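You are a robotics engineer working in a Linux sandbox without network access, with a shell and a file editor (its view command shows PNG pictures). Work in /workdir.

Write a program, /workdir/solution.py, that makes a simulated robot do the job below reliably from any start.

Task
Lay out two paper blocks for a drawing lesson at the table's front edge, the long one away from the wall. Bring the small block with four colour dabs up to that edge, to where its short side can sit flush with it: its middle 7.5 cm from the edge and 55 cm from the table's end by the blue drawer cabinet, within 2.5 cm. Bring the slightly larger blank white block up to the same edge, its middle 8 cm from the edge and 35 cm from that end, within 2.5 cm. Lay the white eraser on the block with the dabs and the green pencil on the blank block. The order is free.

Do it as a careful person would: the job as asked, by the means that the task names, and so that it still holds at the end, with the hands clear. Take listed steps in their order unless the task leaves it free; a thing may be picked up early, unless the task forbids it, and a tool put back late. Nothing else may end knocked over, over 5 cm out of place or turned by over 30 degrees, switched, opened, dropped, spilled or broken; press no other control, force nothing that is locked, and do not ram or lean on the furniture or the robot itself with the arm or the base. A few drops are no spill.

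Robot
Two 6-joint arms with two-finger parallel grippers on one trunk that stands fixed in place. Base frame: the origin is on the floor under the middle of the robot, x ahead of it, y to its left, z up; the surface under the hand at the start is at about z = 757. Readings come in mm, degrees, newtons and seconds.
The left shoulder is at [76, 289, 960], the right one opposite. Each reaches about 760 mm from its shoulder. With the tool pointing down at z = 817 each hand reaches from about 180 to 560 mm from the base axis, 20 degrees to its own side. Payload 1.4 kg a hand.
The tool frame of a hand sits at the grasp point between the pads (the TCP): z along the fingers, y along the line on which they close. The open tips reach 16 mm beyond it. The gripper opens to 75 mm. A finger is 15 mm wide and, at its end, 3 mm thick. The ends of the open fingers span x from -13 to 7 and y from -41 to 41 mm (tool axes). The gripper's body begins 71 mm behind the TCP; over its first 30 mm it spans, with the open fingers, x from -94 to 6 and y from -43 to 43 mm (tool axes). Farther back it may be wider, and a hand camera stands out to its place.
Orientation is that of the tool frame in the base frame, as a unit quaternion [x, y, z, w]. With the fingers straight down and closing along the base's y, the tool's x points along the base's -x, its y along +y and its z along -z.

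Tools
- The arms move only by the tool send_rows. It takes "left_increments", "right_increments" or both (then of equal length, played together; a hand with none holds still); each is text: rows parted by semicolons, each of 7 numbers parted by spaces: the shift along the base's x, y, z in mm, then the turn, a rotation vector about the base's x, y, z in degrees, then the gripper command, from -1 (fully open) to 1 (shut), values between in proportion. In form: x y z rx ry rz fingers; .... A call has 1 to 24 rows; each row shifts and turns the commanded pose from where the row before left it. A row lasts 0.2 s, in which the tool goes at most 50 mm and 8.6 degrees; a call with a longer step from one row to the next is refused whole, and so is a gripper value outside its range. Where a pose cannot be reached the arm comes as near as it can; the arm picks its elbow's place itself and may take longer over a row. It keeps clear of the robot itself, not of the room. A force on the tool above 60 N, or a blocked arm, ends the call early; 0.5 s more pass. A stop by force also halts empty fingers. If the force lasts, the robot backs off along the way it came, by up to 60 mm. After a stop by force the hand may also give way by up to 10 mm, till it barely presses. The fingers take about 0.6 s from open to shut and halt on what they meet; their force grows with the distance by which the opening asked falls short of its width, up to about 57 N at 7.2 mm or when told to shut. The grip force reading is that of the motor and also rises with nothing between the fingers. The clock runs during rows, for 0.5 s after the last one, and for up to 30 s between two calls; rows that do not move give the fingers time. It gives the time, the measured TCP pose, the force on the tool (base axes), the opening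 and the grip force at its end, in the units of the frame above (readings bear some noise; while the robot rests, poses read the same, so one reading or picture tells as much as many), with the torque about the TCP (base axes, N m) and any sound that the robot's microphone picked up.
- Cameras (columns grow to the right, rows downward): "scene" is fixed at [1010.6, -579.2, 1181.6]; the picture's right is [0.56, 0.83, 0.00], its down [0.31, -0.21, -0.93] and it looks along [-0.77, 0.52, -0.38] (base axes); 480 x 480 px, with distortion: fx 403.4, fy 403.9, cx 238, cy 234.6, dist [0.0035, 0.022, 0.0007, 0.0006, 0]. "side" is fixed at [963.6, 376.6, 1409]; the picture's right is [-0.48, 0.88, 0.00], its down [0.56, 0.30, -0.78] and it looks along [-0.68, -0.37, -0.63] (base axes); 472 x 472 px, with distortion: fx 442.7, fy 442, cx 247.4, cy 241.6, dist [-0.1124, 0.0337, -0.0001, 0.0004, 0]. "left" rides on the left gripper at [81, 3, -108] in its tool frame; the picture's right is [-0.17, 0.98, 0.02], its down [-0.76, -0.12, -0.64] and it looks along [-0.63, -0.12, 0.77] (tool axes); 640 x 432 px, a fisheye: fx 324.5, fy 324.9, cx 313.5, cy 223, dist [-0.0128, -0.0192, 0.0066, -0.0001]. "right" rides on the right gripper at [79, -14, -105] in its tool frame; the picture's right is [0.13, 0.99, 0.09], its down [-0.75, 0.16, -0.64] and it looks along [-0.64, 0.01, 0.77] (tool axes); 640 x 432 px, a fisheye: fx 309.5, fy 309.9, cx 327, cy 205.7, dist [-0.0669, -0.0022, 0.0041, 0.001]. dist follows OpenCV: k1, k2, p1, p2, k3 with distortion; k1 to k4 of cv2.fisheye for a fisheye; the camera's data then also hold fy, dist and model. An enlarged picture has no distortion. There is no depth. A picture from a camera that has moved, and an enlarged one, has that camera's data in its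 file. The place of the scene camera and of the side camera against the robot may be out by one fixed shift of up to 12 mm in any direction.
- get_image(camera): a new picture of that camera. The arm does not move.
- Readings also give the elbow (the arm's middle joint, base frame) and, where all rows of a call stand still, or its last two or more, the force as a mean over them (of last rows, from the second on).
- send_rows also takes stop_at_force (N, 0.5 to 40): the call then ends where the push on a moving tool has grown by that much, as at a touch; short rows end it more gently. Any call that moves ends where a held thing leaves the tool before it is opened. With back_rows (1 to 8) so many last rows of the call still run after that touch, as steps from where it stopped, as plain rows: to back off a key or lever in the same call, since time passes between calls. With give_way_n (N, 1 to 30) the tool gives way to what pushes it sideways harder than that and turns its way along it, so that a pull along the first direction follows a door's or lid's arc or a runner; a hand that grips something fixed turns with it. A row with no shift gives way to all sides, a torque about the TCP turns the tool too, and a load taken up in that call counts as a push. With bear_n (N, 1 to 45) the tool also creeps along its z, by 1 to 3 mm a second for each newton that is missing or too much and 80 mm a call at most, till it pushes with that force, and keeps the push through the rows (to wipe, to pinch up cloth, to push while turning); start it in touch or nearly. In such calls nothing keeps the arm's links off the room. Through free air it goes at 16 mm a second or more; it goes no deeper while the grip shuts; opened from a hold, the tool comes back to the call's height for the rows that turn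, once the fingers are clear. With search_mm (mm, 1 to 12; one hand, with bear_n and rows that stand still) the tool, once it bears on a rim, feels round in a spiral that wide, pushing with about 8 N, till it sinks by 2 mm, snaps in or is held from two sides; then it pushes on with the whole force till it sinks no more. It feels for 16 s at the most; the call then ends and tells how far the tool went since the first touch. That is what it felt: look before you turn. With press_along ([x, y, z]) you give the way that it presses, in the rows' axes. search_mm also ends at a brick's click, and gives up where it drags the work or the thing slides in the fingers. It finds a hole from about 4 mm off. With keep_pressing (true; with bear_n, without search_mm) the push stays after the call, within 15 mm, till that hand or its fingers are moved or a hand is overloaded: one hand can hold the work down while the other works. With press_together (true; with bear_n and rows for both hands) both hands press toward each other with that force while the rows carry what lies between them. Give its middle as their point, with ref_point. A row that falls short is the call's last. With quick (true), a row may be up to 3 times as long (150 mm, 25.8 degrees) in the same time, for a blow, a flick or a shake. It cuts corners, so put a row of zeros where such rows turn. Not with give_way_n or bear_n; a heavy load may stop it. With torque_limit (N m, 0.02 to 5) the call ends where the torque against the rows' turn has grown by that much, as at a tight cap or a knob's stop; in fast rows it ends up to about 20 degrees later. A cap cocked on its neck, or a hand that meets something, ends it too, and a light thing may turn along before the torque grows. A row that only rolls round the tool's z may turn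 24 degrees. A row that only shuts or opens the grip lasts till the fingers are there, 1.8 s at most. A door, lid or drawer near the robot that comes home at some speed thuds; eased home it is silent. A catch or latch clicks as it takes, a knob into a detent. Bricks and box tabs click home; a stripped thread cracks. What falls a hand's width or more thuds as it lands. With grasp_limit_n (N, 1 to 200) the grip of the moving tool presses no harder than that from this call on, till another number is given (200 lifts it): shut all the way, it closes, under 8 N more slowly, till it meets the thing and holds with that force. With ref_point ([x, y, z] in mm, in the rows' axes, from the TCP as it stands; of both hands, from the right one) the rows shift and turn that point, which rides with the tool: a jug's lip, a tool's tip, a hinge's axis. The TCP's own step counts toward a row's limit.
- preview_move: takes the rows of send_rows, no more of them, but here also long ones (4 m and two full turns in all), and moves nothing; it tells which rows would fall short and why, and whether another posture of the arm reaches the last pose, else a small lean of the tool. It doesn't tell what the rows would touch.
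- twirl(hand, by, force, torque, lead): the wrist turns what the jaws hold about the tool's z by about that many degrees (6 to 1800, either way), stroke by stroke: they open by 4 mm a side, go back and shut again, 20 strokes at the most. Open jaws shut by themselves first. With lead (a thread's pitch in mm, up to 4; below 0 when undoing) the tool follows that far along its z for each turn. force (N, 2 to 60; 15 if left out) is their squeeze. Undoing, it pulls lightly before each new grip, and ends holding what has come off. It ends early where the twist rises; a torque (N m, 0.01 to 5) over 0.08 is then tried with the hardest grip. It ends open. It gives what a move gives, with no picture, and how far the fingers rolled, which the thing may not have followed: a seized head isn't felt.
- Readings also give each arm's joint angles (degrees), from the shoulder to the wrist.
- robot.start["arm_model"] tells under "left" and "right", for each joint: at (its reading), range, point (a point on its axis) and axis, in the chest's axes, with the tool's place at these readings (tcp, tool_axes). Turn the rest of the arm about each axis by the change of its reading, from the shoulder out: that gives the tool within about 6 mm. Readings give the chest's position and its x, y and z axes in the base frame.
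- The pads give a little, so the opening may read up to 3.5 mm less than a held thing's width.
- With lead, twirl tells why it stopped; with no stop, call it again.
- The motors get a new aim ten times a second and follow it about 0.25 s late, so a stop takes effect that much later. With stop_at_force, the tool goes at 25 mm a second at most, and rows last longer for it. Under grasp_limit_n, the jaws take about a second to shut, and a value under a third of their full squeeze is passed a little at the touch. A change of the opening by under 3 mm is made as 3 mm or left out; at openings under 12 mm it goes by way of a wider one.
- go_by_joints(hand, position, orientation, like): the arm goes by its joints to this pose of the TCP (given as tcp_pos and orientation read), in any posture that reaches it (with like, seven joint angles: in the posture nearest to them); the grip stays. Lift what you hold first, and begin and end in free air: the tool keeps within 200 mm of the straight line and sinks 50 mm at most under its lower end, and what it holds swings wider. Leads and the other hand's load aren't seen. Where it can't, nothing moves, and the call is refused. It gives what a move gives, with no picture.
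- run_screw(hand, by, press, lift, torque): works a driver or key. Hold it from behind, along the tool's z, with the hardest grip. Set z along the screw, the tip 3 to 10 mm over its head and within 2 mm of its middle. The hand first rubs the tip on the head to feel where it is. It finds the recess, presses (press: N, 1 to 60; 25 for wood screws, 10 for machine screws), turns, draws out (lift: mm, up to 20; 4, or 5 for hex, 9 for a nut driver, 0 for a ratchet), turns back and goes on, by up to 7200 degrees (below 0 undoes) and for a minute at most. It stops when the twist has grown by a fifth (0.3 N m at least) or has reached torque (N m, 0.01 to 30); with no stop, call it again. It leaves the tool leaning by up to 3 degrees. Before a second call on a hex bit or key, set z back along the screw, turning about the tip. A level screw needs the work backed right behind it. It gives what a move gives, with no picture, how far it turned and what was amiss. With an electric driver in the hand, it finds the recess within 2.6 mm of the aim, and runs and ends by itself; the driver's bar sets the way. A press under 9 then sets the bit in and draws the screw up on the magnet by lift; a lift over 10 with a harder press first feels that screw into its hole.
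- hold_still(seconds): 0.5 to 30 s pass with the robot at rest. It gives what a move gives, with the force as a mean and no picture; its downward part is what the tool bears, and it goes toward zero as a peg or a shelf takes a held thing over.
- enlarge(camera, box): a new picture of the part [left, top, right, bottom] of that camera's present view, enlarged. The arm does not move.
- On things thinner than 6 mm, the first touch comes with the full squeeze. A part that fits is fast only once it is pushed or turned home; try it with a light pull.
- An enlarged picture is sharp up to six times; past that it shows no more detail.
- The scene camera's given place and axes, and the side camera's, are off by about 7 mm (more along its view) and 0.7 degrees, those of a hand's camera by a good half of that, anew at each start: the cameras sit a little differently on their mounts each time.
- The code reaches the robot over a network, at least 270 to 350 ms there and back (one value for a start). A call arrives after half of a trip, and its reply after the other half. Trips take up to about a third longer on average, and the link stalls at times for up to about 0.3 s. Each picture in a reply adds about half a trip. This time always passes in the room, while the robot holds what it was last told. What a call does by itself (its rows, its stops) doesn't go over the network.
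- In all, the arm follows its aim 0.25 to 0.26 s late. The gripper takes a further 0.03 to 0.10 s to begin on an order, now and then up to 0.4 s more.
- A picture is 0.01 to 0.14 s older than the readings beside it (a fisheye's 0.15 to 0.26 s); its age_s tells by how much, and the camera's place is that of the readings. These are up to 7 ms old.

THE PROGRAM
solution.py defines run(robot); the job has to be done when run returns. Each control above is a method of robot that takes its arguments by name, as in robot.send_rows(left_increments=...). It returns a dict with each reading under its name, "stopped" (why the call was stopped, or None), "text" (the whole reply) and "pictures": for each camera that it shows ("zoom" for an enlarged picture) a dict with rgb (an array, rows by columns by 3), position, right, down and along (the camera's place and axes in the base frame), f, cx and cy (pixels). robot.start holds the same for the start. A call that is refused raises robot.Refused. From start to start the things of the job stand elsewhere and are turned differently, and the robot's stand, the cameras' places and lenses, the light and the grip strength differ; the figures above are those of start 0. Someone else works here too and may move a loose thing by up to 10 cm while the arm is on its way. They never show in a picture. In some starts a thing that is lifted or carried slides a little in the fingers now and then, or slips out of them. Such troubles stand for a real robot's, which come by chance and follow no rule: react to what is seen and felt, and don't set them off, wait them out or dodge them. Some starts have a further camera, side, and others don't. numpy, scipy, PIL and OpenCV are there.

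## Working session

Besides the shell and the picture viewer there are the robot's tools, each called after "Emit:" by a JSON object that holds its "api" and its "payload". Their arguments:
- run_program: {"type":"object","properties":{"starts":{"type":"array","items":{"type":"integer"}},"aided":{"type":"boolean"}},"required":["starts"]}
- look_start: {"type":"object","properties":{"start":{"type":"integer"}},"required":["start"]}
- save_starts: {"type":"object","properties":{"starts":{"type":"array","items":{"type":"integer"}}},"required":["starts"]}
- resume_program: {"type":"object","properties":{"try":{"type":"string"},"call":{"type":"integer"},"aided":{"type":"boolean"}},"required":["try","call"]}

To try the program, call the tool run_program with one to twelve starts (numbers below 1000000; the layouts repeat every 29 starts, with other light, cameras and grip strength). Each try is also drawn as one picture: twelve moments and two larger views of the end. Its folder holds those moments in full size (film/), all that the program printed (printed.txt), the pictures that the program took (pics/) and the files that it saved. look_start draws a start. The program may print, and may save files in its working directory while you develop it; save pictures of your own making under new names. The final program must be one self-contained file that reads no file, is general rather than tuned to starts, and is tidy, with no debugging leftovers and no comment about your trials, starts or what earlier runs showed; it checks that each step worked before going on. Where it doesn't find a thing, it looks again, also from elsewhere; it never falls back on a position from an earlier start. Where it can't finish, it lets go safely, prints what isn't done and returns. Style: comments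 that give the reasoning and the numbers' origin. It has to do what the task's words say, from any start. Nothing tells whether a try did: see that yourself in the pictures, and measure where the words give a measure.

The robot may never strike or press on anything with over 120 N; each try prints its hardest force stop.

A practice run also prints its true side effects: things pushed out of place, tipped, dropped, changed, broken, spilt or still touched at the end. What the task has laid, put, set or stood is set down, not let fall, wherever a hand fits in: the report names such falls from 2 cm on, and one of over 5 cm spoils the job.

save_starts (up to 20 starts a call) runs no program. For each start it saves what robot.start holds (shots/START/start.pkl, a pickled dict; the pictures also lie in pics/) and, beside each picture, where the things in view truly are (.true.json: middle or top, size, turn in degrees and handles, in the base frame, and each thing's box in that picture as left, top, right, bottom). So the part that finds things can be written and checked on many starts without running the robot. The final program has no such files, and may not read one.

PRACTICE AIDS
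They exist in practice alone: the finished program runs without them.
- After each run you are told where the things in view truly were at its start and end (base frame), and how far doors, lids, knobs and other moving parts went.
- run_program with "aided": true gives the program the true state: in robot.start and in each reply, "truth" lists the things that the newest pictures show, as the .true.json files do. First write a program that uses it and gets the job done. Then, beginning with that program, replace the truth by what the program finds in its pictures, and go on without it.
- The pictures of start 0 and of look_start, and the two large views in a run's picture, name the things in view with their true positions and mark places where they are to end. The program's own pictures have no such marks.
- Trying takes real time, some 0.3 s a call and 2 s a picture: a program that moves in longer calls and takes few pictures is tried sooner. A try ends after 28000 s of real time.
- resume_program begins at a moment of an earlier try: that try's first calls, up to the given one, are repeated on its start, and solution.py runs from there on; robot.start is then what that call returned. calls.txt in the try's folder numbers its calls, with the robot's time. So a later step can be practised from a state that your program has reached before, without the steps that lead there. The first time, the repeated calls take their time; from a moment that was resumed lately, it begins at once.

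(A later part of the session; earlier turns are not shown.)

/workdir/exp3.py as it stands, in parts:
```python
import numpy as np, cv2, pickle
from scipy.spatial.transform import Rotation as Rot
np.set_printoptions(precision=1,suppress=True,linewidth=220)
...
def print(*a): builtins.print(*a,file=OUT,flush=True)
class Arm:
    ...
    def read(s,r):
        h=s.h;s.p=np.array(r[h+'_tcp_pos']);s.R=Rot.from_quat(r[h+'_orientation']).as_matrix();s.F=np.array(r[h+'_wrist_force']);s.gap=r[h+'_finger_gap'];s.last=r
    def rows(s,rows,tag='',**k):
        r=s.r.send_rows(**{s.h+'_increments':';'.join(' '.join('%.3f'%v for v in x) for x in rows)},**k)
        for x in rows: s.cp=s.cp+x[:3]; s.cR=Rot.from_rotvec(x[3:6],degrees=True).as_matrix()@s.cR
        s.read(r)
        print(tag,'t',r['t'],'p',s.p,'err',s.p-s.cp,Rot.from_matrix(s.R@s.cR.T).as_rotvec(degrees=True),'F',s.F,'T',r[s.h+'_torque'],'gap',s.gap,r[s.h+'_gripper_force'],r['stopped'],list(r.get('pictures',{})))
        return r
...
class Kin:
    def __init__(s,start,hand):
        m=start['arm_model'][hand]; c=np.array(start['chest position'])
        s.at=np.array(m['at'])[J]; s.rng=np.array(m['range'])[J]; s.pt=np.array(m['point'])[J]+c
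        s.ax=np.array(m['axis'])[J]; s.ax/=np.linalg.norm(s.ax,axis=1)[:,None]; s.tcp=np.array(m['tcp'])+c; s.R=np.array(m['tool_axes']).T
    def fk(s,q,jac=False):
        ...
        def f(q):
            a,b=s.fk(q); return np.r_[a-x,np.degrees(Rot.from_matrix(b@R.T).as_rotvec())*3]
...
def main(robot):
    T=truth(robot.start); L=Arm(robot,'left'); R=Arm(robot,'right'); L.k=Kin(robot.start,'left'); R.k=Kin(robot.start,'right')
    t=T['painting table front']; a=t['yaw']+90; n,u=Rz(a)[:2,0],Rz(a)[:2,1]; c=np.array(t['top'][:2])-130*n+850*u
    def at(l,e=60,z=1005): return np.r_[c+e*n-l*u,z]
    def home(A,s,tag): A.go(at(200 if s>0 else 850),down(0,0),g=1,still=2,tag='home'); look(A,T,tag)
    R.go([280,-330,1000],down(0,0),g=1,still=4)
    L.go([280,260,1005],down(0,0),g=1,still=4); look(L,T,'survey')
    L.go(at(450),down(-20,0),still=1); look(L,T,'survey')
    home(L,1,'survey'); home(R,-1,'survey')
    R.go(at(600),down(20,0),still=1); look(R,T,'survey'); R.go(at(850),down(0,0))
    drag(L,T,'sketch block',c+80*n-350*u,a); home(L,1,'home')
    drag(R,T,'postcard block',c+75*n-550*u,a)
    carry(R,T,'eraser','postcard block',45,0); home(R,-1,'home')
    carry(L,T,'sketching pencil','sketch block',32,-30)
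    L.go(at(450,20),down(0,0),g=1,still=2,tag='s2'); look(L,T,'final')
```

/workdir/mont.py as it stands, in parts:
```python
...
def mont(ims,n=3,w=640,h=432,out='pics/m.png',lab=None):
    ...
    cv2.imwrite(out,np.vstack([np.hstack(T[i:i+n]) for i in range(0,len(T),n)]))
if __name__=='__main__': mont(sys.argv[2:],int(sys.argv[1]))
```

View /workdir/pics/m.png

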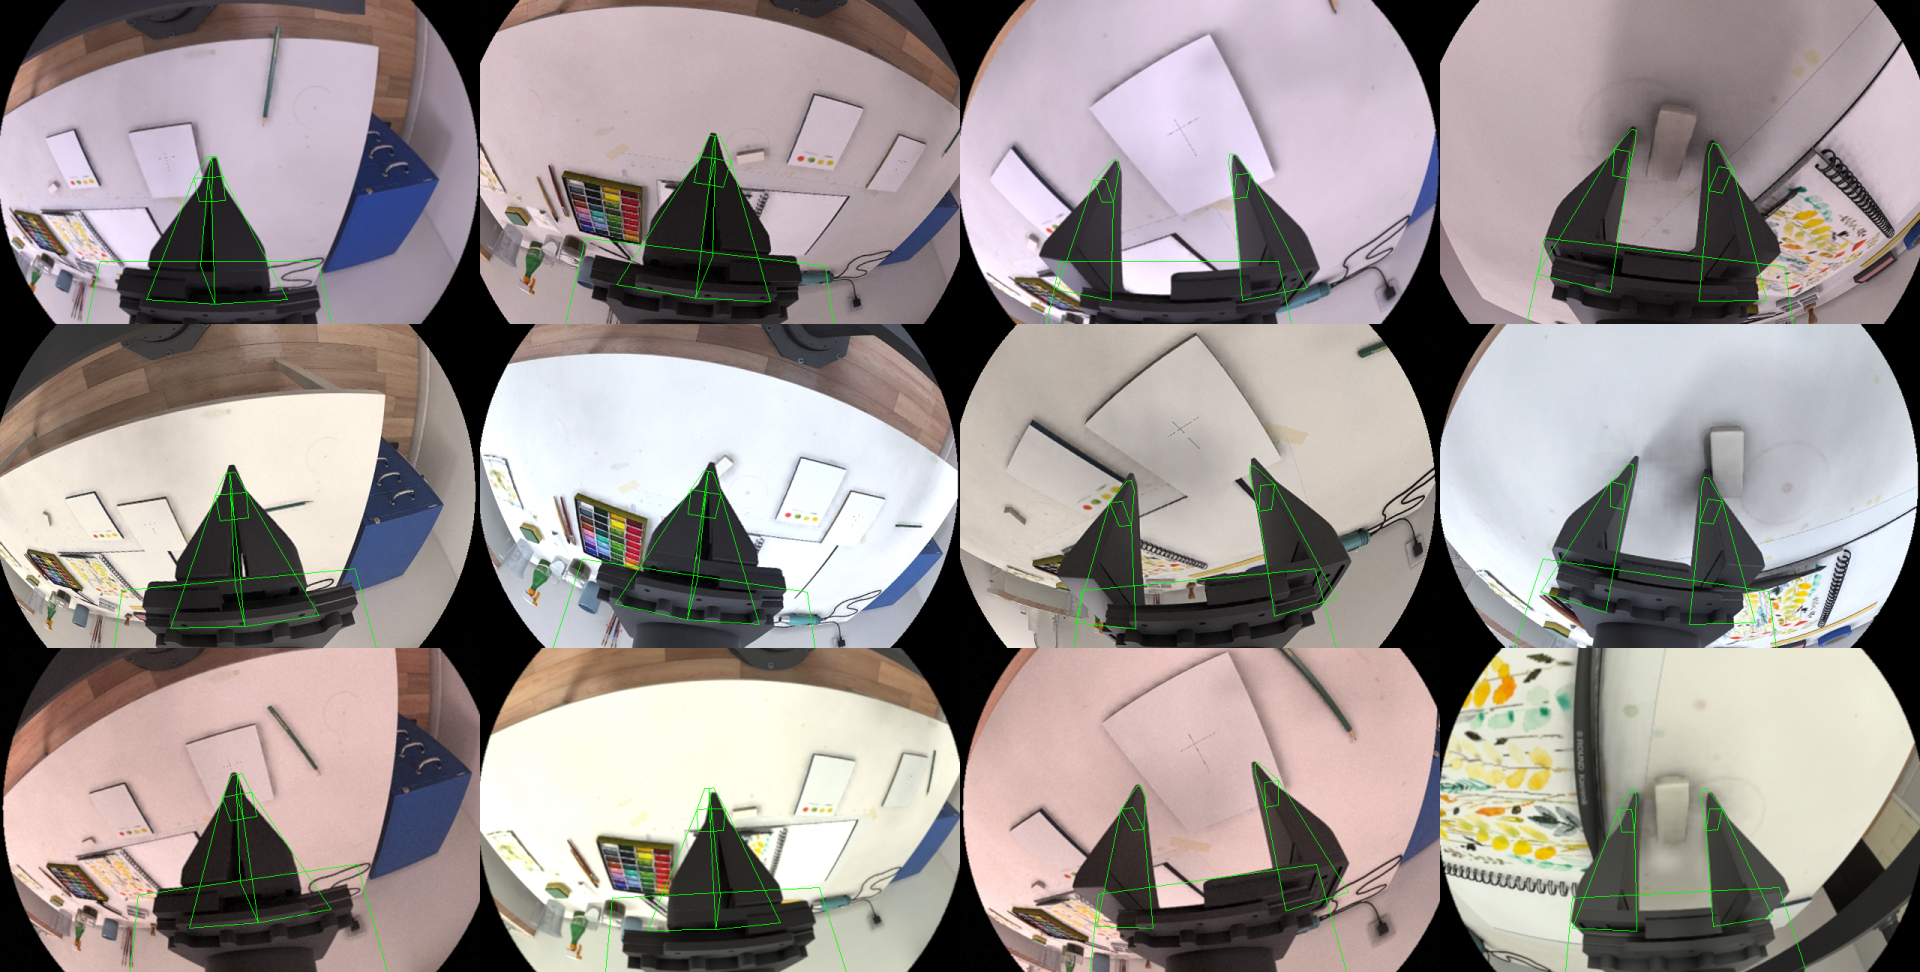

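```bash
cd /workdir; mkdir -p src; cat > src/a_head.py <<'E'
"""Lay out two paper blocks at the table's front edge, with an eraser and a pencil on them.

The blocks are wider than the jaws, so each is slid under two spread fingertips. The eraser and
the pencil are then picked up and set down on them. The arms are soft and read some degrees
wrong, so heights are found by touch, and all hand pictures go into one least-squares fit of
the table, the blocks and each arm's errors. Lengths are in mm, angles in degrees.
"""
from collections import namedtuple

import cv2
import numpy as np
from scipy.spatial.transform import Rotation

BLANK, DABBED, ERASER, PENCIL = "blank block", "dabbed block", "eraser", "pencil"
BLOCKS = (BLANK, DABBED)
# Nominal length, width and height; the fit lets the blocks differ by some percent.
SIZE = {BLANK: (160, 120, 8), DABBED: (148, 105, 8), ERASER: (50, 21, 12), PENCIL: (171, 8, 7)}
PENCIL_POINT = 18  # the sharpened part, which is not green
# From the task, in table axes: x from the front edge inward, y from the cabinet end to the left.
GOAL = {BLANK: (80, -350), DABBED: (75, -550)}
LIES_ON = {PENCIL: BLANK, ERASER: DABBED}

FINGERTIP = np.array([0.0, 0.0, 16.0])  # from the TCP, tool axes
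FULL_GAP = 75.0
POINTING_DOWN = np.diag([-1.0, 1.0, -1.0])
UP = np.array([0.0, 0.0, 1.0])

Place = namedtuple("Place", "xy yaw")  # a thing's middle and the direction of its long side


class Unfinished(Exception):
    """A step cannot be done."""


# ---------------------------------------------------------------------------------- geometry

def unit(v):
    return v / np.maximum(np.linalg.norm(v, axis=-1, keepdims=True), 1e-12)


def distance(a, b):
    return float(np.linalg.norm(np.subtract(a, b)))


def wrap(angle, period=180.0):
    return (angle + period / 2) % period - period / 2


def turn(vector):
    return Rotation.from_rotvec(vector, degrees=True).as_matrix()


def turn_between(start, end):
    return Rotation.from_matrix(end @ start.T).as_rotvec(degrees=True)


def axes(yaw):
    """Rows: the direction of this yaw and the one to its left."""
    c, s = np.cos(np.radians(yaw)), np.sin(np.radians(yaw))
    return np.array([[c, s], [-s, c]])


def heading(v):
    return np.degrees(np.arctan2(v[..., 1], v[..., 0]))


def to_base(place, local):
    return place.xy + np.asarray(local, float) @ axes(place.yaw)


def to_local(place, xy):
    return (np.asarray(xy, float) - place.xy) @ axes(place.yaw).T


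def at_height(xy, z):
    return np.concatenate([xy, np.full(np.shape(xy)[:-1] + (1,), float(z))], axis=-1)


def sides(place, size):
    """A rectangle's four sides as pairs of points, each with the inside to its left."""
    corners = to_base(place, np.array([[1, 1], [-1, 1], [-1, -1], [1, -1]]) * size[:2] / 2)
    return np.stack([corners, np.roll(corners, -1, axis=0)], axis=1)


def outside_by(place, size, xy):
    """How far points lie outside a rectangle; below 0 inside it."""
    return (np.abs(to_local(place, xy)) - np.array(size[:2]) / 2).max(axis=-1)


class Chain:
    """One arm's kinematics, from the model that the robot gives."""

    def __init__(self, start, side):
        model = start["arm_model"][side]
        chest, chest_axes = np.array(start["chest position"]), np.array(start["chest axes"])
        self.real = np.linalg.norm(model["axis"], axis=1) > 0  # one listed joint is a dummy
        self.rest = np.array(model["at"])[self.real]
        self.limits = np.array(model["range"])[self.real].T
        self.points = chest + np.array(model["point"])[self.real] @ chest_axes
        self.axes = unit(np.array(model["axis"])[self.real] @ chest_axes)
        self.tcp = chest + np.array(model["tcp"]) @ chest_axes
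        self.tool = (np.array(model["tool_axes"]) @ chest_axes).T

    def forward(self, joints):
        """The TCP, the tool's axes, and their change per degree of each joint."""
        rot, shift, lines = np.eye(3), np.zeros(3), []
        steps = turn(self.axes * (joints - self.rest)[:, None])
        for axis, point, step in zip(self.axes, self.points, steps):
            lines.append((rot @ axis, rot @ point + shift))
            shift = shift + rot @ (point - step @ point)
            rot = rot @ step
        tcp = rot @ self.tcp + shift
        axis, point = np.swapaxes(lines, 0, 1)
        return tcp, rot @ self.tool, np.hstack([np.radians(np.cross(axis, tcp - point)), axis]).T

    def inverse(self, tcp, rot, margin=0.0):
        """Joint angles for a pose, at least margin from their limits, or None."""
        joints = self.rest
        for _ in range(40):
            now, now_rot, jacobian = self.forward(joints)
            error = np.r_[tcp - now, turn_between(now_rot, rot)]
            if np.abs(error).max() < 0.1:
                return joints
            step = np.linalg.solve(jacobian.T @ jacobian + 0.01 * np.eye(6), jacobian.T @ error)
            step *= min(1.0, 20 / np.abs(step).max())  # short steps keep the elbow up
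            joints = np.clip(joints + step, self.limits[0] + margin, self.limits[1] - margin)
        return None


E
cat > src/b_vision.py <<'E'
# ---------------------------------------------------------------------------------- pictures

def disc(radius):
    return cv2.getStructuringElement(cv2.MORPH_ELLIPSE, (2 * radius + 1, 2 * radius + 1))


def gripper_parts(gap):
    """Convex pieces, in tool axes, that cover the gripper in its own camera's picture."""
    parts = [[(x, y, z) for x in (-94, 6) for y in (-45, 45) for z in (-66, -130)]]
    tip = [(x, y, 16) for x in (-4, 4) for y in (0, 3)]
    neck = [(x, y, -8) for x in (-12, 6) for y in (0, 8)]
    root = [(6, 0, -66), (-10, 34, -52), (-40, 0, -66), (-40, 42, -66)]
    for sign in (1, -1):
        for piece in (tip + neck, neck + root):
            parts.append([(x, sign * (gap / 2 + y), z) for x, y, z in piece])
    return [np.array(part, float) for part in parts]


class Picture:
    """A hand camera's fisheye picture, with its edge points as rays in the camera's axes."""

    def __init__(self, data, side, reading):
        self.side = side
        self.focal = np.array([data["f"], data["fy"]])
        self.centre = np.array([data["cx"], data["cy"]])
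        self.lens = np.r_[np.asarray(data["dist"])[::-1], 1.0]
        self.joints = np.array(reading[f"{side}_joint angles"])
        tool = Rotation.from_quat(reading[f"{side}_orientation"]).as_matrix()
        self.given_position = np.array(data["position"], float)
        self.given_axes = np.array([data["right"], data["down"], data["along"]], float).T
        self.position, self.axes = self.given_position, self.given_axes  # set by the fit

        rgb = cv2.GaussianBlur(np.asarray(data["rgb"], np.float32), (0, 0), 1.0)
        self.free = self._free_area(rgb, np.array(reading[f"{side}_tcp_pos"]), tool,
                                    reading[f"{side}_finger_gap"])
        # The table is the bulk of what is bright; dividing by it removes light and colour cast.
        grey = rgb.mean(axis=2)
        bright = self.free & (grey > 0.75 * np.percentile(grey[self.free], 90))
        self.colour = rgb / np.median(rgb[bright], axis=0)
        self._find_edges(bright)

    def _free_area(self, rgb, tcp, tool, gap):
        """Pixels that show neither the gripper nor the black rim round the lens's circle."""
        rows, columns = np.indices(rgb.shape[:2])
        radius = np.hypot(columns - self.centre[0], rows - self.centre[1])
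        hidden = (radius > radius[rgb.max(axis=2) > 50].max() - 2).astype(np.uint8)
        for part in gripper_parts(gap):
            outline = cv2.convexHull(self.pixels(tcp + part @ tool.T).astype(np.int32))
            cv2.fillConvexPoly(hidden, outline, 1)
        return cv2.dilate(hidden, disc(9)) == 0  # 9 px: the mount's 4 mm at the fingertips

    def _find_edges(self, bright):
        # Paper is bluer than the table and the floor, so blue shows their edges best.
        level = np.log(self.colour[..., 2] + 0.3)
        du, dv = (cv2.Sobel(level, cv2.CV_32F, *order) / 8 for order in ((1, 0), (0, 1)))
        slope = np.hypot(du, dv)
        floor = max(0.003, 2.2 * np.median(slope[bright]))  # above the grain
        ridge = cv2.Canny((du * 1e4).astype(np.int16), (dv * 1e4).astype(np.int16),
                          floor * 1e4, floor * 1.6e4, L2gradient=True)
        v, u = np.nonzero((ridge > 0) & self.free)
        pixel = np.c_[u, v].astype(float)
        to_bright = unit(np.c_[du[v, u], dv[v, u]])
        self.strength = slope[v, u]
        before, after = (map_coordinates(slope, (pixel + step * to_bright).T[::-1], order=1,
                                         mode="nearest") for step in (-1, 1))
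        bend = np.maximum(2 * self.strength - before - after, 1e-6)
        pixel += np.clip((after - before) / (2 * bend), -0.7, 0.7)[:, None] * to_bright
        self.edge_rays = self.rays(pixel)
        self.edge_rays_along = self.rays(pixel + to_bright[:, ::-1] * (-1, 1))
        # The table's top is wide and bright; its front face is a dimmer, narrow strip.
        top = cv2.morphologyEx(((self.colour.min(axis=2) > 0.7) & (slope < 0.03)).astype(np.uint8),
                               cv2.MORPH_OPEN, disc(6))
        self.bounds_top = self.sample(top, pixel + 6 * to_bright) > 0

    def rays(self, pixel):
        flat = (pixel - self.centre) / self.focal
        bent = np.linalg.norm(flat, axis=-1, keepdims=True)
        angle = bent
        for _ in range(8):
            angle = bent / np.polyval(self.lens, angle ** 2)
        return np.concatenate([unit(flat) * np.sin(angle), np.cos(angle)], axis=-1)

    def pixels(self, points):
        ray = unit((points - self.position) @ self.axes)
        angle = np.minimum(np.arccos(np.clip(ray[..., 2:], -1, 1)), 1.5)  # beyond: out of view
        bent = angle * np.polyval(self.lens, angle ** 2)
        return self.centre + self.focal * unit(ray[..., :2]) * bent

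    def on_plane(self, rays, z):
        """Where rays meet the level plane at z; those that miss it end far away."""
        way = rays @ self.axes.T
        length = (self.position[2] - z) / np.maximum(-way[..., 2:], 0.02)
        return self.position[:2] + way[..., :2] * length

    def edges_on_plane(self, z):
        """The edge points at z, and their directions with the brighter side to the left."""
        points = self.on_plane(self.edge_rays, z)
        return points, unit(self.on_plane(self.edge_rays_along, z) - points)

    @staticmethod
    def sample(image, pixel):
        """The image's values at pixels; 0 beyond its borders."""
        u, v = np.moveaxis(np.rint(pixel).astype(int), -1, 0)
        within = (u >= 0) & (v >= 0) & (u < image.shape[1]) & (v < image.shape[0])
        values = image[v * within, u * within]
        return values * (within if image.ndim == 2 else within[..., None])

    def shows(self, xy, z):
        return self.sample(self.free, self.pixels(at_height(xy, z)))

    def colours(self, xy, z):
        """The colours at those of the points that are in view."""
        return self.sample(self.colour, self.pixels(at_height(xy[self.shows(xy, z)], z)))


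def find_line(picture, segment, z, reach, slant, allowed=True):
    """The best straight edge within reach and slant of a segment, bright side to its left.

    Gives the rays to its two ends and its number of edge points, or None.
    """
    points, directions = picture.edges_on_plane(z)
    frame = Place(segment[0], heading(segment[1] - segment[0]))
    along, across = to_local(frame, points).T
    near = (allowed & (np.abs(across) < reach) & (along > 0) & (along < distance(*segment))
            & (np.abs(wrap(heading(directions) - frame.yaw, 360)) < slant + 20))
    if near.sum() < 12:
        return None
    rays, points, along = picture.edge_rays[near], points[near], along[near]
    # The rays to a straight edge lie in one plane, however wrong the camera's pose is.
    first, second = np.random.default_rng(0).integers(len(rays), size=(2, 300))
    fair = ((np.abs(wrap(heading(points[first] - points[second]) - frame.yaw)) < slant)
            & (first != second))
    if not fair.any():
        return None
    planes = unit(np.cross(rays[first[fair]], rays[second[fair]]))
    members = np.abs(planes @ rays.T) * picture.focal[0] < 1.0
    best = members[np.argmax(members @ np.sqrt(picture.strength[near]))]
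    if best.sum() < 12:
        return None
    plane = np.linalg.svd(rays[best], full_matrices=False)[2][2]
    ordered = rays[best][np.argsort(along[best])]
    ends = ordered[[len(ordered) // 8, -1 - len(ordered) // 8]]
    return unit(ends - np.outer(ends @ plane, plane)), int(best.sum())


def find_rectangles(picture, size, z, middle, reach, cell, count):
    """The count best places, within reach of middle, of a bright rectangle with its top at z.

    Gives (score, place) pairs. An outline seen whole scores 1, a hidden part adds nothing, and
    a missing edge or one that runs on past a corner takes from the score.
    """
    half, rim = np.ceil(np.broadcast_to(reach, 2) / cell).astype(int), int(size[0] / cell) + 2
    steps = [np.arange(-n - rim, n + rim + 1) * cell for n in half]
    grid = middle + np.stack(np.meshgrid(*steps, indexing="ij"), axis=-1)
    in_view = picture.shows(grid, z).astype(np.float32)
    points, directions = picture.edges_on_plane(z)
    index = np.rint((points - grid[0, 0]) / cell).astype(int)
    on_grid = ((index >= 0) & (index < in_view.shape)).all(axis=1)
    index, headings = index[on_grid], heading(directions[on_grid])

    def edge_map(direction):
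        hits = np.zeros_like(in_view)
        hits[tuple(index[np.abs(wrap(headings - direction, 360)) < 18].T)] = 1
        return cv2.dilate(hits, np.ones((3, 3))) * in_view

    def total(image, side, shares):
        offsets = np.rint((side[0] + np.outer(shares, side[1] - side[0])) / cell).astype(int) + rim
        return sum(image[i:i + 2 * half[0] + 1, j:j + 2 * half[1] + 1] for i, j in offsets)

    yaws, scores = np.arange(-90, 90, 4), []
    for yaw in yaws:
        score = 0
        for side in sides(Place(np.zeros(2), yaw), size):
            hits = edge_map(heading(side[1] - side[0]))
            score += total(1.5 * hits - 0.5 * in_view, side, np.linspace(0.12, 0.88, 10)) / 40
            score -= total(hits, side, (-0.3, -0.22, 1.22, 1.3)) / 25
        scores.append(score)
    scores, grid, found = np.array(scores), grid[rim:-rim, rim:-rim], []
    # The widened edges give each peak a flat top; smoothing finds its middle.
    smooth = gaussian_filter(scores, 1.0, mode=("wrap", "nearest", "nearest"))
    for _ in range(count):
        peak = np.unravel_index(np.argmax(smooth), smooth.shape)
        found.append((float(scores[peak]), Place(grid[peak[1:]], float(yaws[peak[0]]))))
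        smooth[:, np.linalg.norm(grid - grid[peak[1:]], axis=-1) < 0.6 * size[1]] = -1
    return found


def area_points(place, size, spacing):
    steps = [np.linspace(-extent / 2, extent / 2, int(extent / spacing) + 1) for extent in size[:2]]
    return to_base(place, np.stack(np.meshgrid(*steps), axis=-1).reshape(-1, 2))


def block_kind(picture, place, z):
    """DABBED or BLANK by the top's colours, "unclear" if too little shows, None if no block."""
    inner = area_points(place, (136, 92), 3)  # within either block
    colours = picture.colours(inner, z)
    if len(colours) < 0.3 * len(inner) or np.median(colours) < 0.55:
        return None
    # The four dabs cover about a twentieth of the top.
    painted = np.mean(1 - colours.min(axis=1) / colours.max(axis=1) > 0.3)
    if painted > 0.15:
        return None
    if painted > 0.008:
        return DABBED
    return BLANK if len(colours) > 0.93 * len(inner) else "unclear"


def find_eraser(picture, z, middle, reach):
    """The best whitish box with plain surroundings, lying flat or on its long side."""
    length, width, height = SIZE[ERASER]
    found = []
    for size, handicap in (((length, width, height), 0.0), ((length, height, width), 0.15)):
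        for score, place in find_rectangles(picture, size, z + size[2], middle, reach, 2.0, 4):
            top = picture.colours(area_points(place, np.multiply(size, 0.7), 3), z + size[2])
            around = area_points(place, np.add(size, 60), 4)
            around = picture.colours(around[outside_by(place, size, around) > 15], z)
            if score < 0.5 or len(top) == 0 or len(around) == 0:
                continue
            whitish = np.mean(top.min(axis=1) > np.maximum(0.75 * top.max(axis=1), 0.35))
            plain = np.mean(around.min(axis=1) > np.maximum(0.8 * around.max(axis=1), 0.45))
            if whitish > 0.7 and plain > 0.55:
                found.append((score - handicap, place, size))
    return max(found, key=lambda entry: entry[0], default=None)


def find_pencil(picture, z, on_table):
    """The place of a thin green rod at z with at least one end in view, or None."""
    red, green, blue = np.moveaxis(picture.colour, -1, 0)
    mask = picture.free & (green > 1.2 * red + 0.02) & (green > 1.03 * blue) & (green < 0.75)
    v, u = np.nonzero(mask)
    points = picture.on_plane(picture.rays(np.c_[u, v]), z)
    labels = cv2.connectedComponents(cv2.dilate(mask.astype(np.uint8), disc(2)))[1][v, u]
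    painted, found = SIZE[PENCIL][0] - PENCIL_POINT, []
    for label in np.flatnonzero(np.bincount(labels) >= 40):
        part = points[labels == label]
        for _ in range(2):  # take in what a finger or the lettering cuts off
            way = np.linalg.svd(part - part.mean(axis=0), full_matrices=False)[2][0]
            rod = Place(part.mean(axis=0), heading(way))
            part = points[outside_by(rod, (2 * painted, 16), points) < 0]
            if len(part) < 40:
                break
        along = to_local(rod, part)[:, 0]
        thickness = to_local(rod, points[labels == label])[:, 1].std()
        if (len(part) < 40 or thickness > 4 or not on_table(rod.xy)
                or not 0.55 * painted < np.ptp(along) < 1.2 * painted
                or len(np.unique(along // 5)) * 5 < 0.65 * np.ptp(along)):
            continue
        ends = np.array([along.min(), along.max()])
        beyond = [picture.colours(to_base(rod, [(end + sign * d, 0) for d in (4, 6, 8)]), z)
                  for end, sign in zip(ends, (-1, 1))]
        seen = np.array([len(colours) == 3 for colours in beyond])
        if not seen.any() or (seen.all() and np.ptp(along) < 0.75 * painted):
            continue
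        middle = (ends + (painted / 2, -painted / 2))[seen].mean()
        # Bare wood beyond one end marks the point, which adds to the length on that side.
        wood = [np.mean(c[:, 0] - c[:, 2]) if len(c) == 3 else 0.12 for c in beyond]
        middle += np.sign(wood[1] - wood[0]) * PENCIL_POINT / 2
        found.append((len(part), Place(to_base(rod, (middle, 0)), wrap(rod.yaw))))
    return max(found, key=lambda entry: entry[0])[1] if found else None


E
cat > src/c_world.py <<'E'
# ----------------------------------------------------------------------------------- the fit

class Fit:
    """Unknowns with Gaussian priors, solved against measurements by robust least squares."""

    def __init__(self):
        self.values, self.prior, self.spread = np.zeros(0), np.zeros(0), np.zeros(0)
        self.measurements = {}

    def unknowns(self, guess, spread):
        index = len(self.values) + np.arange(len(spread))
        guess = np.broadcast_to(guess, len(spread))
        self.values, self.prior = np.r_[self.values, guess], np.r_[self.prior, guess]
        self.spread = np.r_[self.spread, spread]
        return index

    def measure(self, key, index, misfit):
        """Add misfit(values), in standard deviations, which depends on the unknowns in index."""
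        self.measurements[key] = {"index": index, "misfit": misfit, "at": np.inf}

    def solve(self):
        for leniency in (100, 30, 10, 4, 3, 3):  # outliers lose their weight step by step
            matrix = np.diag(self.spread ** -2.0)
            pull = (self.prior - self.values) / self.spread ** 2
            for entry in self.measurements.values():
                index = entry["index"]
                if np.abs(self.values[index] - entry["at"]).max() > 1.0:
                    self._linearise(entry)
                misfit = entry["value"] + entry["slopes"] @ (self.values[index] - entry["at"])
                weighted = entry["slopes"].T / (1 + (misfit / leniency) ** 2)
                matrix[np.ix_(index, index)] += weighted @ entry["slopes"]
                pull[index] -= weighted @ misfit
            self.values = self.values + np.linalg.solve(matrix, pull)

    def _linearise(self, entry):
        entry["at"], entry["value"] = self.values[entry["index"]], entry["misfit"](self.values)
        columns = []
        for i in entry["index"]:
            nudged = self.values.copy()
            nudged[i] += 0.01
            columns.append((entry["misfit"](nudged) - entry["value"]) / 0.01)
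        entry["slopes"] = np.array(columns).T


class World:
    """What is known of the table, the things on it and the errors of the arms' readings."""

    # The table's front edge and cabinet end in table axes, each with the top to its left.
    EDGES = np.array([[[0, 0], [0, -1300]], [[600, 0], [0, 0]]], float)
    # Spreads of the joints' lasting error and of their play; the light wrist joints make most
    # of the tool's 2 to 6 degrees.
    JOINT_ERROR = (0.7, 0.7, 0.7, 2.5, 2.5, 2.5)
    JOINT_PLAY = (0.3, 0.3, 0.3, 1.0, 1.0, 1.0)

    def __init__(self, start):
        self.fit = Fit()
        # A loose first guess of the corner, yaw and height of a table that stands before the
        # robot; it only tells where to begin the search for the edges.
        self.table_index = self.fit.unknowns((270, 500, 0, 760), (100, 100, 10, 12))
        self.chains, self.arm_index, self.mount_index = {}, {}, {}
        for side in ("left", "right"):
            self.chains[side] = Chain(start, side)
            self.arm_index[side] = self.fit.unknowns(0, self.JOINT_ERROR)
            self.mount_index[side] = self.fit.unknowns(0, (2.5,) * 3 + (0.3,) * 3)
        self.growth_index = {name: self.fit.unknowns(0, (1.5, 1.5)) for name in BLOCKS}
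        self.block_index = {}  # x, y and yaw of each block since it last moved
        self.last_seen = {}  # places, in table axes, of things that are not in the fit
        self.play_index, self.lines = {}, {}  # by picture

    @property
    def table(self):
        return self._place(self.fit.values, self.table_index)

    @property
    def height(self):
        return self.fit.values[self.table_index[3]]

    @staticmethod
    def _place(values, index):
        return Place(values[index[:2]], values[index[2]])

    def place(self, name):
        """Where a thing was last seen or left, or None."""
        if name in self.block_index:
            return self._place(self.fit.values, self.block_index[name])
        if name in self.last_seen:
            xy, yaw = self.last_seen[name]
            return Place(to_base(self.table, xy), yaw + self.table.yaw)
        return None

    def note(self, name, place):
        """A thing is about here now; earlier pictures no longer tell its place."""
        self.block_index.pop(name, None)
        self.last_seen[name] = Place(to_local(self.table, place.xy), place.yaw - self.table.yaw)

    def on_table(self, xy):
        """Whether a point is on the front part of the table, where the job's things lie."""
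        inward, leftward = to_local(self.table, xy)
        return -10 < inward < 400 and -1100 < leftward < 10

    def _camera(self, values, picture):
        chain, mount = self.chains[picture.side], values[self.mount_index[picture.side]]
        joints = picture.joints[chain.real]
        error = values[self.arm_index[picture.side]] + values[self.play_index[picture]]
        (read, read_rot, _), (tcp, rot, _) = chain.forward(joints), chain.forward(joints + error)
        return (tcp + rot @ (read_rot.T @ (picture.given_position - read) + mount[:3]),
                rot @ turn(mount[3:]) @ read_rot.T @ picture.given_axes)

    def _misfit(self, values, picture):
        """By how many pixels the ends of the lines in a picture miss their edges."""
        position, camera_axes = self._camera(values, picture)
        misses = [np.zeros(0)]
        for name, index, number, rays in self.lines[picture]:
            place, z = self._place(values, index), values[self.table_index[3]]
            if name in BLOCKS:
                size = SIZE[name][:2] + values[self.growth_index[name]]
                edge = at_height(sides(place, size)[number], z + SIZE[name][2])
            else:
                edge = at_height(to_base(place, self.EDGES[number]), z)
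            misses.append(rays @ (unit(np.cross(*(edge - position))) @ camera_axes))
        return np.concatenate(misses) * picture.focal[0]

    def _refit(self, picture):
        index = [self.table_index, self.arm_index[picture.side], self.mount_index[picture.side],
                 self.play_index[picture], *self.growth_index.values(),
                 *(line[1] for line in self.lines[picture])]
        self.fit.measure(picture, np.unique(np.concatenate(index)),
                         lambda values: self._misfit(values, picture) / 0.6)
        self.fit.solve()
        picture.position, picture.axes = self._camera(self.fit.values, picture)

    def see_table(self, picture, reach=25, slant=5):
        """Fit a picture to the table's edges; gives the numbers of those that it shows."""
        if picture not in self.play_index:
            self.play_index[picture] = self.fit.unknowns(0, self.JOINT_PLAY)
        picture.position, picture.axes = self._camera(self.fit.values, picture)
        # The table's edges are strong, and a block beside one must not pass for it.
        allowed = picture.bounds_top & (picture.strength > 0.03)
        points = picture.on_plane(picture.edge_rays, self.height)
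        for name in BLOCKS:
            if self.place(name) is not None:
                allowed &= outside_by(self.place(name), SIZE[name], points) > 25
        self.lines[picture] = []
        for number, edge in enumerate(to_base(self.table, self.EDGES)):
            line = find_line(picture, edge, self.height, reach, slant, allowed)
            if line and line[1] > 60:
                self.lines[picture].append(("table", self.table_index, number, line[0]))
        self._refit(picture)
        return [line[2] for line in self.lines[picture]]

    def _search_areas(self, name):
        """Round a thing's last place as far as someone may have moved it, then everywhere."""
        if self.place(name) is not None:
            yield self.place(name).xy, 130
        yield to_base(self.table, (190, -550)), (290, 580)

    def see_block(self, picture, name):
        """Find a block in a picture and add its sides to the fit; tells whether it is there."""
        z = self.height + SIZE[name][2]
        known, other = self.place(name), self.place(BLANK if name == DABBED else DABBED)
        for middle, reach in self._search_areas(name):
            for score, place in find_rectangles(picture, SIZE[name], z, middle, reach, 4.0, 3):
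                if score < 0.4 or not self.on_table(place.xy):
                    continue
                kind = block_kind(picture, place, z)
                if (kind == "unclear" and known and distance(known.xy, place.xy) < 130
                        and not (other and distance(other.xy, place.xy) < 60)):
                    kind = name
                DBG.append((name, round(score, 2), kind, place))
                if kind == name and self._fit_block(picture, name, place):
                    return True
        return False

    def _fit_block(self, picture, name, place):
        index, known = self.block_index.get(name), self.place(name)
        if known:
            place = Place(place.xy, known.yaw + wrap(place.yaw - known.yaw))
        lines = {number: find_line(picture, side, self.height + SIZE[name][2], 9, 8)
                 for number, side in enumerate(sides(place, SIZE[name]))}
        lines = {number: line[0] for number, line in lines.items() if line}
        if len(lines) < 2 or len({number % 2 for number in lines}) < 2:
            return False
        if index is None or distance(known.xy, place.xy) > 18 or abs(place.yaw - known.yaw) > 8:
            index = self.fit.unknowns(np.r_[place.xy, place.yaw], (50, 50, 20))
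        before = self.lines[picture]
        self.lines[picture] = before + [(name, index, *line) for line in lines.items()]
        self._refit(picture)
        if np.abs(self._misfit(self.fit.values, picture)).max() > 3.5:
            DBG.append(('misfit', name, self._misfit(self.fit.values, picture).round(1)))
            self.lines[picture] = before
            self._refit(picture)
            return False
        self.block_index[name] = index
        return True

    def support(self, xy):
        """The block that a point lies over, or None."""
        for name in BLOCKS:
            if self.place(name) and outside_by(self.place(name), SIZE[name], xy) < 0:
                return name
        return None

    def surface(self, xy):
        block = self.support(xy)
        return self.height + (SIZE[block][2] if block else 0)

    def see_item(self, picture, name):
        """Find the eraser or the pencil in a picture; tells whether it is there."""
        z = self.surface(self.place(name).xy) if self.place(name) else self.height
        for _ in range(2):  # once more if it proves to lie at the other level
            place = self._find_item(picture, name, z)
            if place is None:
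                return False
            self.note(name, place)
            if self.surface(place.xy) == z:
                break
            z = self.surface(place.xy)
        return True

    def _find_item(self, picture, name, z):
        if name == PENCIL:
            return find_pencil(picture, z + SIZE[PENCIL][2] / 2, self.on_table)
        for middle, reach in self._search_areas(name):
            found = find_eraser(picture, z, middle, reach)
            DBG.append((name, found))
            if found and self.on_table(found[1].xy):
                return found[1]
        return None


E
sed -i 's/^from scipy.spatial.transform import Rotation/from scipy.ndimage import gaussian_filter, map_coordinates\n&/' src/a_head.py
cat > replay.py <<'E'
import sys,pickle,glob,time,types,numpy as np,cv2,mont
np.set_printoptions(precision=1,suppress=True,linewidth=220)
S=types.ModuleType('S'); S.DBG=[]
exec(compile(''.join(open(f'src/{n}.py').read() for n in('a_head','b_vision','c_world')),'S','exec'),S.__dict__)
NM={S.BLANK:'sketch block',S.DABBED:'postcard block',S.ERASER:'eraser',S.PENCIL:'sketching pencil'}
def ttable(T):
    t=T['painting table front']; return S.Place(S.to_base(S.Place(np.array(t['top'][:2]),t['yaw']+90),(-130,850)),t['yaw']+90),t['top'][2]
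def draw(W,P,rgb,seen):
    im=rgb[...,::-1].copy()
    def seg(a,z,col): 
        u=P.pixels(S.at_height(np.linspace(a[0],a[1],40),z)); cv2.polylines(im,[np.int32(u*8)],False,col,1,cv2.LINE_AA,3)
    for e in S.to_base(W.table,W.EDGES): seg(e,W.height,(255,0,0))
    for n in NM:
        if W.place(n):
            for e in S.sides(W.place(n),S.SIZE[n]): seg(e,(W.height if n in S.BLOCKS else W.surface(W.place(n).xy))+S.SIZE[n][2],(0,200,0) if n in seen else (0,0,255))
    return im
def replay(f,verbose=False):
    L=pickle.load(open(f,'rb')); W=S.World(L[0]); ims=[];lab=[];first={'left':150,'right':60}; out=[]; t0=time.process_time(); pics=[]
    for i,r in enumerate(L[1:]):
        h=r['hand']; tag=r['tag']
        if tag.startswith(('held','over')): continue
        if tag.startswith(('drag','after','laid')):
            n=[k for k,v in NM.items() if tag.endswith(v)][0]; t=r['all'][NM[n]]; W.note(n,S.Place(np.array(t['centre'][:2])+5,t['yaw']+(90 if n in S.BLOCKS else 0)))
            if tag.startswith('drag'): continue
        S.DBG.clear(); P=S.Picture(r['pictures'][h],h,r['state']); pics.append((tag,P))
        e=W.see_table(P,first[h],15) if first[h] else W.see_table(P); first[h]=0
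        seen=[n for n in S.BLOCKS if W.see_block(P,n)]; seen+=[n for n in (S.ERASER,S.PENCIL) if W.see_item(P,n)]
        s=''; bad=False
        for n in NM:
            t=r['all'][NM[n]]
            if n in seen:
                p=W.place(n); d=p.xy-t['centre'][:2]; a=S.wrap(p.yaw-t['yaw']-(90 if n in S.BLOCKS else 0)); s+=' | %s %4.0f %4.0f %3.0f'%(n[:3],*d,a); bad|=np.linalg.norm(d)>16 or abs(a)>10
            else: s+=' | %s      -       '%n[:3]; bad|=tag.endswith(NM[n]) or tag=='final'
        if verbose or bad: out.append('%2d %s %-14s %-6s %s mis %.1f'%(i,h[0],tag[:14],e,s,np.abs(np.r_[0,W._misfit(W.fit.values,P)]).max()))
        if verbose>1 and bad: out+=['      '+str(d) for d in S.DBG]
        if verbose or bad: ims.append(draw(W,P,r['pictures'][h]['rgb'],seen)); lab.append(f'{f[5:-8]} {i} {tag}')
    tt,z=ttable(L[1]['all']); v=W.fit.values
    out.append(f'== {f[5:-8]} table {W.table.xy-tt.xy} {W.table.yaw-tt.yaw:.1f} z {W.height-z:.1f} L {v[W.arm_index["left"]]} R {v[W.arm_index["right"]]} grow {v[np.r_[tuple(W.growth_index.values())]]} play {np.array([v[i] for i in W.play_index.values()]).std(0).round(2).tolist()} {time.process_time()-t0:.0f}s')
    return out,ims,lab
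if __name__=='__main__':
    from multiprocessing import Pool
    cv2.setNumThreads(1)
    v=int(sys.argv[1]); F=[f for a in sys.argv[2:] for f in sorted(glob.glob(f'runs/{a}/log.pkl'))]; I=[];Lb=[]
    for o,i,l in Pool(2).starmap(replay,[(f,v) for f in F]): print('\n'.join(o)); I+=i;Lb+=l
    if I: mont.mont(I[:20],4,480,324,lab=Lb)
E
export OMP_NUM_THREADS=1 OPENBLAS_NUM_THREADS=1; time python3 replay.py 1 005_start24
```

```text
 0 l survey         [0, 1]  | bla  -60 -139  -0 | dab  150 -209  83 | era      -        | pen      -        mis 1.4
 1 l survey         [0, 1]  | bla  -50 -122   3 | dab  168 -207  84 | era      -        | pen      -        mis 0.5
 2 l survey         [0, 1]  | bla   -3  -11  -1 | dab      -        | era      -        | pen      -        mis 0.9
 3 r survey         [0, 1]  | bla    0   -8  -1 | dab   -2   -6  -1 | era   -4   -6  -2 | pen      -        mis 0.4
 4 r survey         [0]     | bla    1   -8  -1 | dab   -2   -6  -1 | era   -5   -6   2 | pen      -        mis 0.3
 5 l hover sketch b [1]     | bla    3   -7  -1 | dab   -0   -6  -1 | era   -4   -5  -2 | pen      -        mis 0.4
 6 l hover sketch b [1]     | bla    4   -8  -1 | dab    0   -6  -1 | era      -        | pen      -        mis 0.5
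 7 l press sketch b []      | bla    3   -7  -1 | dab      -        | era      -        | pen      -        mis 0.3
12 l after sketch b [0, 1]  | bla    6   -5  -1 | dab      -        | era      -        | pen   10   -7  -1 mis 0.1
13 l home           [0, 1]  | bla    5   -4  -1 | dab      -        | era   -1   -5   6 | pen      -        mis 0.2
14 r hover postcard [1]     | bla    5   -6  -1 | dab    1   -8  -1 | era   -1   -9   2 | pen      -        mis 0.3
15 r hover postcard [1]     | bla    5   -6  -1 | dab   -2  -40  -1 | era   -3   -9   2 | pen      -        mis 0.2
16 r press postcard [1]     | bla    4   -6  -1 | dab    1   -9  -1 | era   -5   -9   2 | pen      -        mis 0.2
17 r hover postcard [1]     | bla    4   -7  -1 | dab    1  -10  -1 | era  124  -58 -62 | pen      -        mis 0.3
18 r hover postcard [1]     | bla    4   -7  -1 | dab    1  -10  -1 | era      -        | pen      -        mis 0.2
19 r press postcard [1]     | bla    4   -6  -1 | dab   -0  -10  -2 | era      -        | pen      -        mis 0.7
24 r after postcard [0, 1]  | bla    4   -6  -1 | dab   -1   -7  -1 | era   -4  -11  -2 | pen      -        mis 0.2
25 r hover eraser   [0]     | bla      -        | dab    0   -6  -1 | era   -2   -9   2 | pen      -        mis 3.2
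26 r hover eraser   [0]     | bla    5   -5  -1 | dab      -        | era   -2  -10   6 | pen      -        mis 0.3
27 r at eraser      [0]     | bla    5   -5  -1 | dab    0   -6  -1 | era   -2  -10  -2 | pen      -        mis 0.8
30 r laid eraser    [0, 1]  | bla    6   -5  -1 | dab    2  -12  -0 | era    3  -13  -3 | pen      -        mis 1.6
31 r home           [0, 1]  | bla      -        | dab    3  -11  -0 | era    1  -13   1 | pen      -        mis 0.6
32 l hover sketchin [0, 1]  | bla      -        | dab      -        | era      -        | pen    8   -7  -0 mis 0.1
33 l hover sketchin [0, 1]  | bla      -        | dab      -        | era  141  590 -75 | pen    8   -6  -0 mis 0.1
34 l at sketching p [0, 1]  | bla      -        | dab      -        | era  155  428 -63 | pen    9   -4  -1 mis 0.1
37 l laid sketching [0, 1]  | bla  -23 -126  -3 | dab      -        | era  -67  328  -3 | pen    7   -3  -1 mis 2.9
38 l final          [0, 1]  | bla    6   -8  -1 | dab    3  -10  -0 | era      -        | pen    6   -8  -1 mis 0.7
== 005_start24 table [14.5 -5.4] -0.9 z 1.1 L [ 0.3  0.1 -0.2 -1.5 -0.3  1.4] R [-0.7  0.7 -0.6  1.   0.9  1.2] grow [0.9 1.  0.9 0.8] play [0.26, 0.22, 0.14, 0.32, 0.38, 0.23] 43s
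real	0m43.388s
user	0m42.662s
sys	0m0.670s
```

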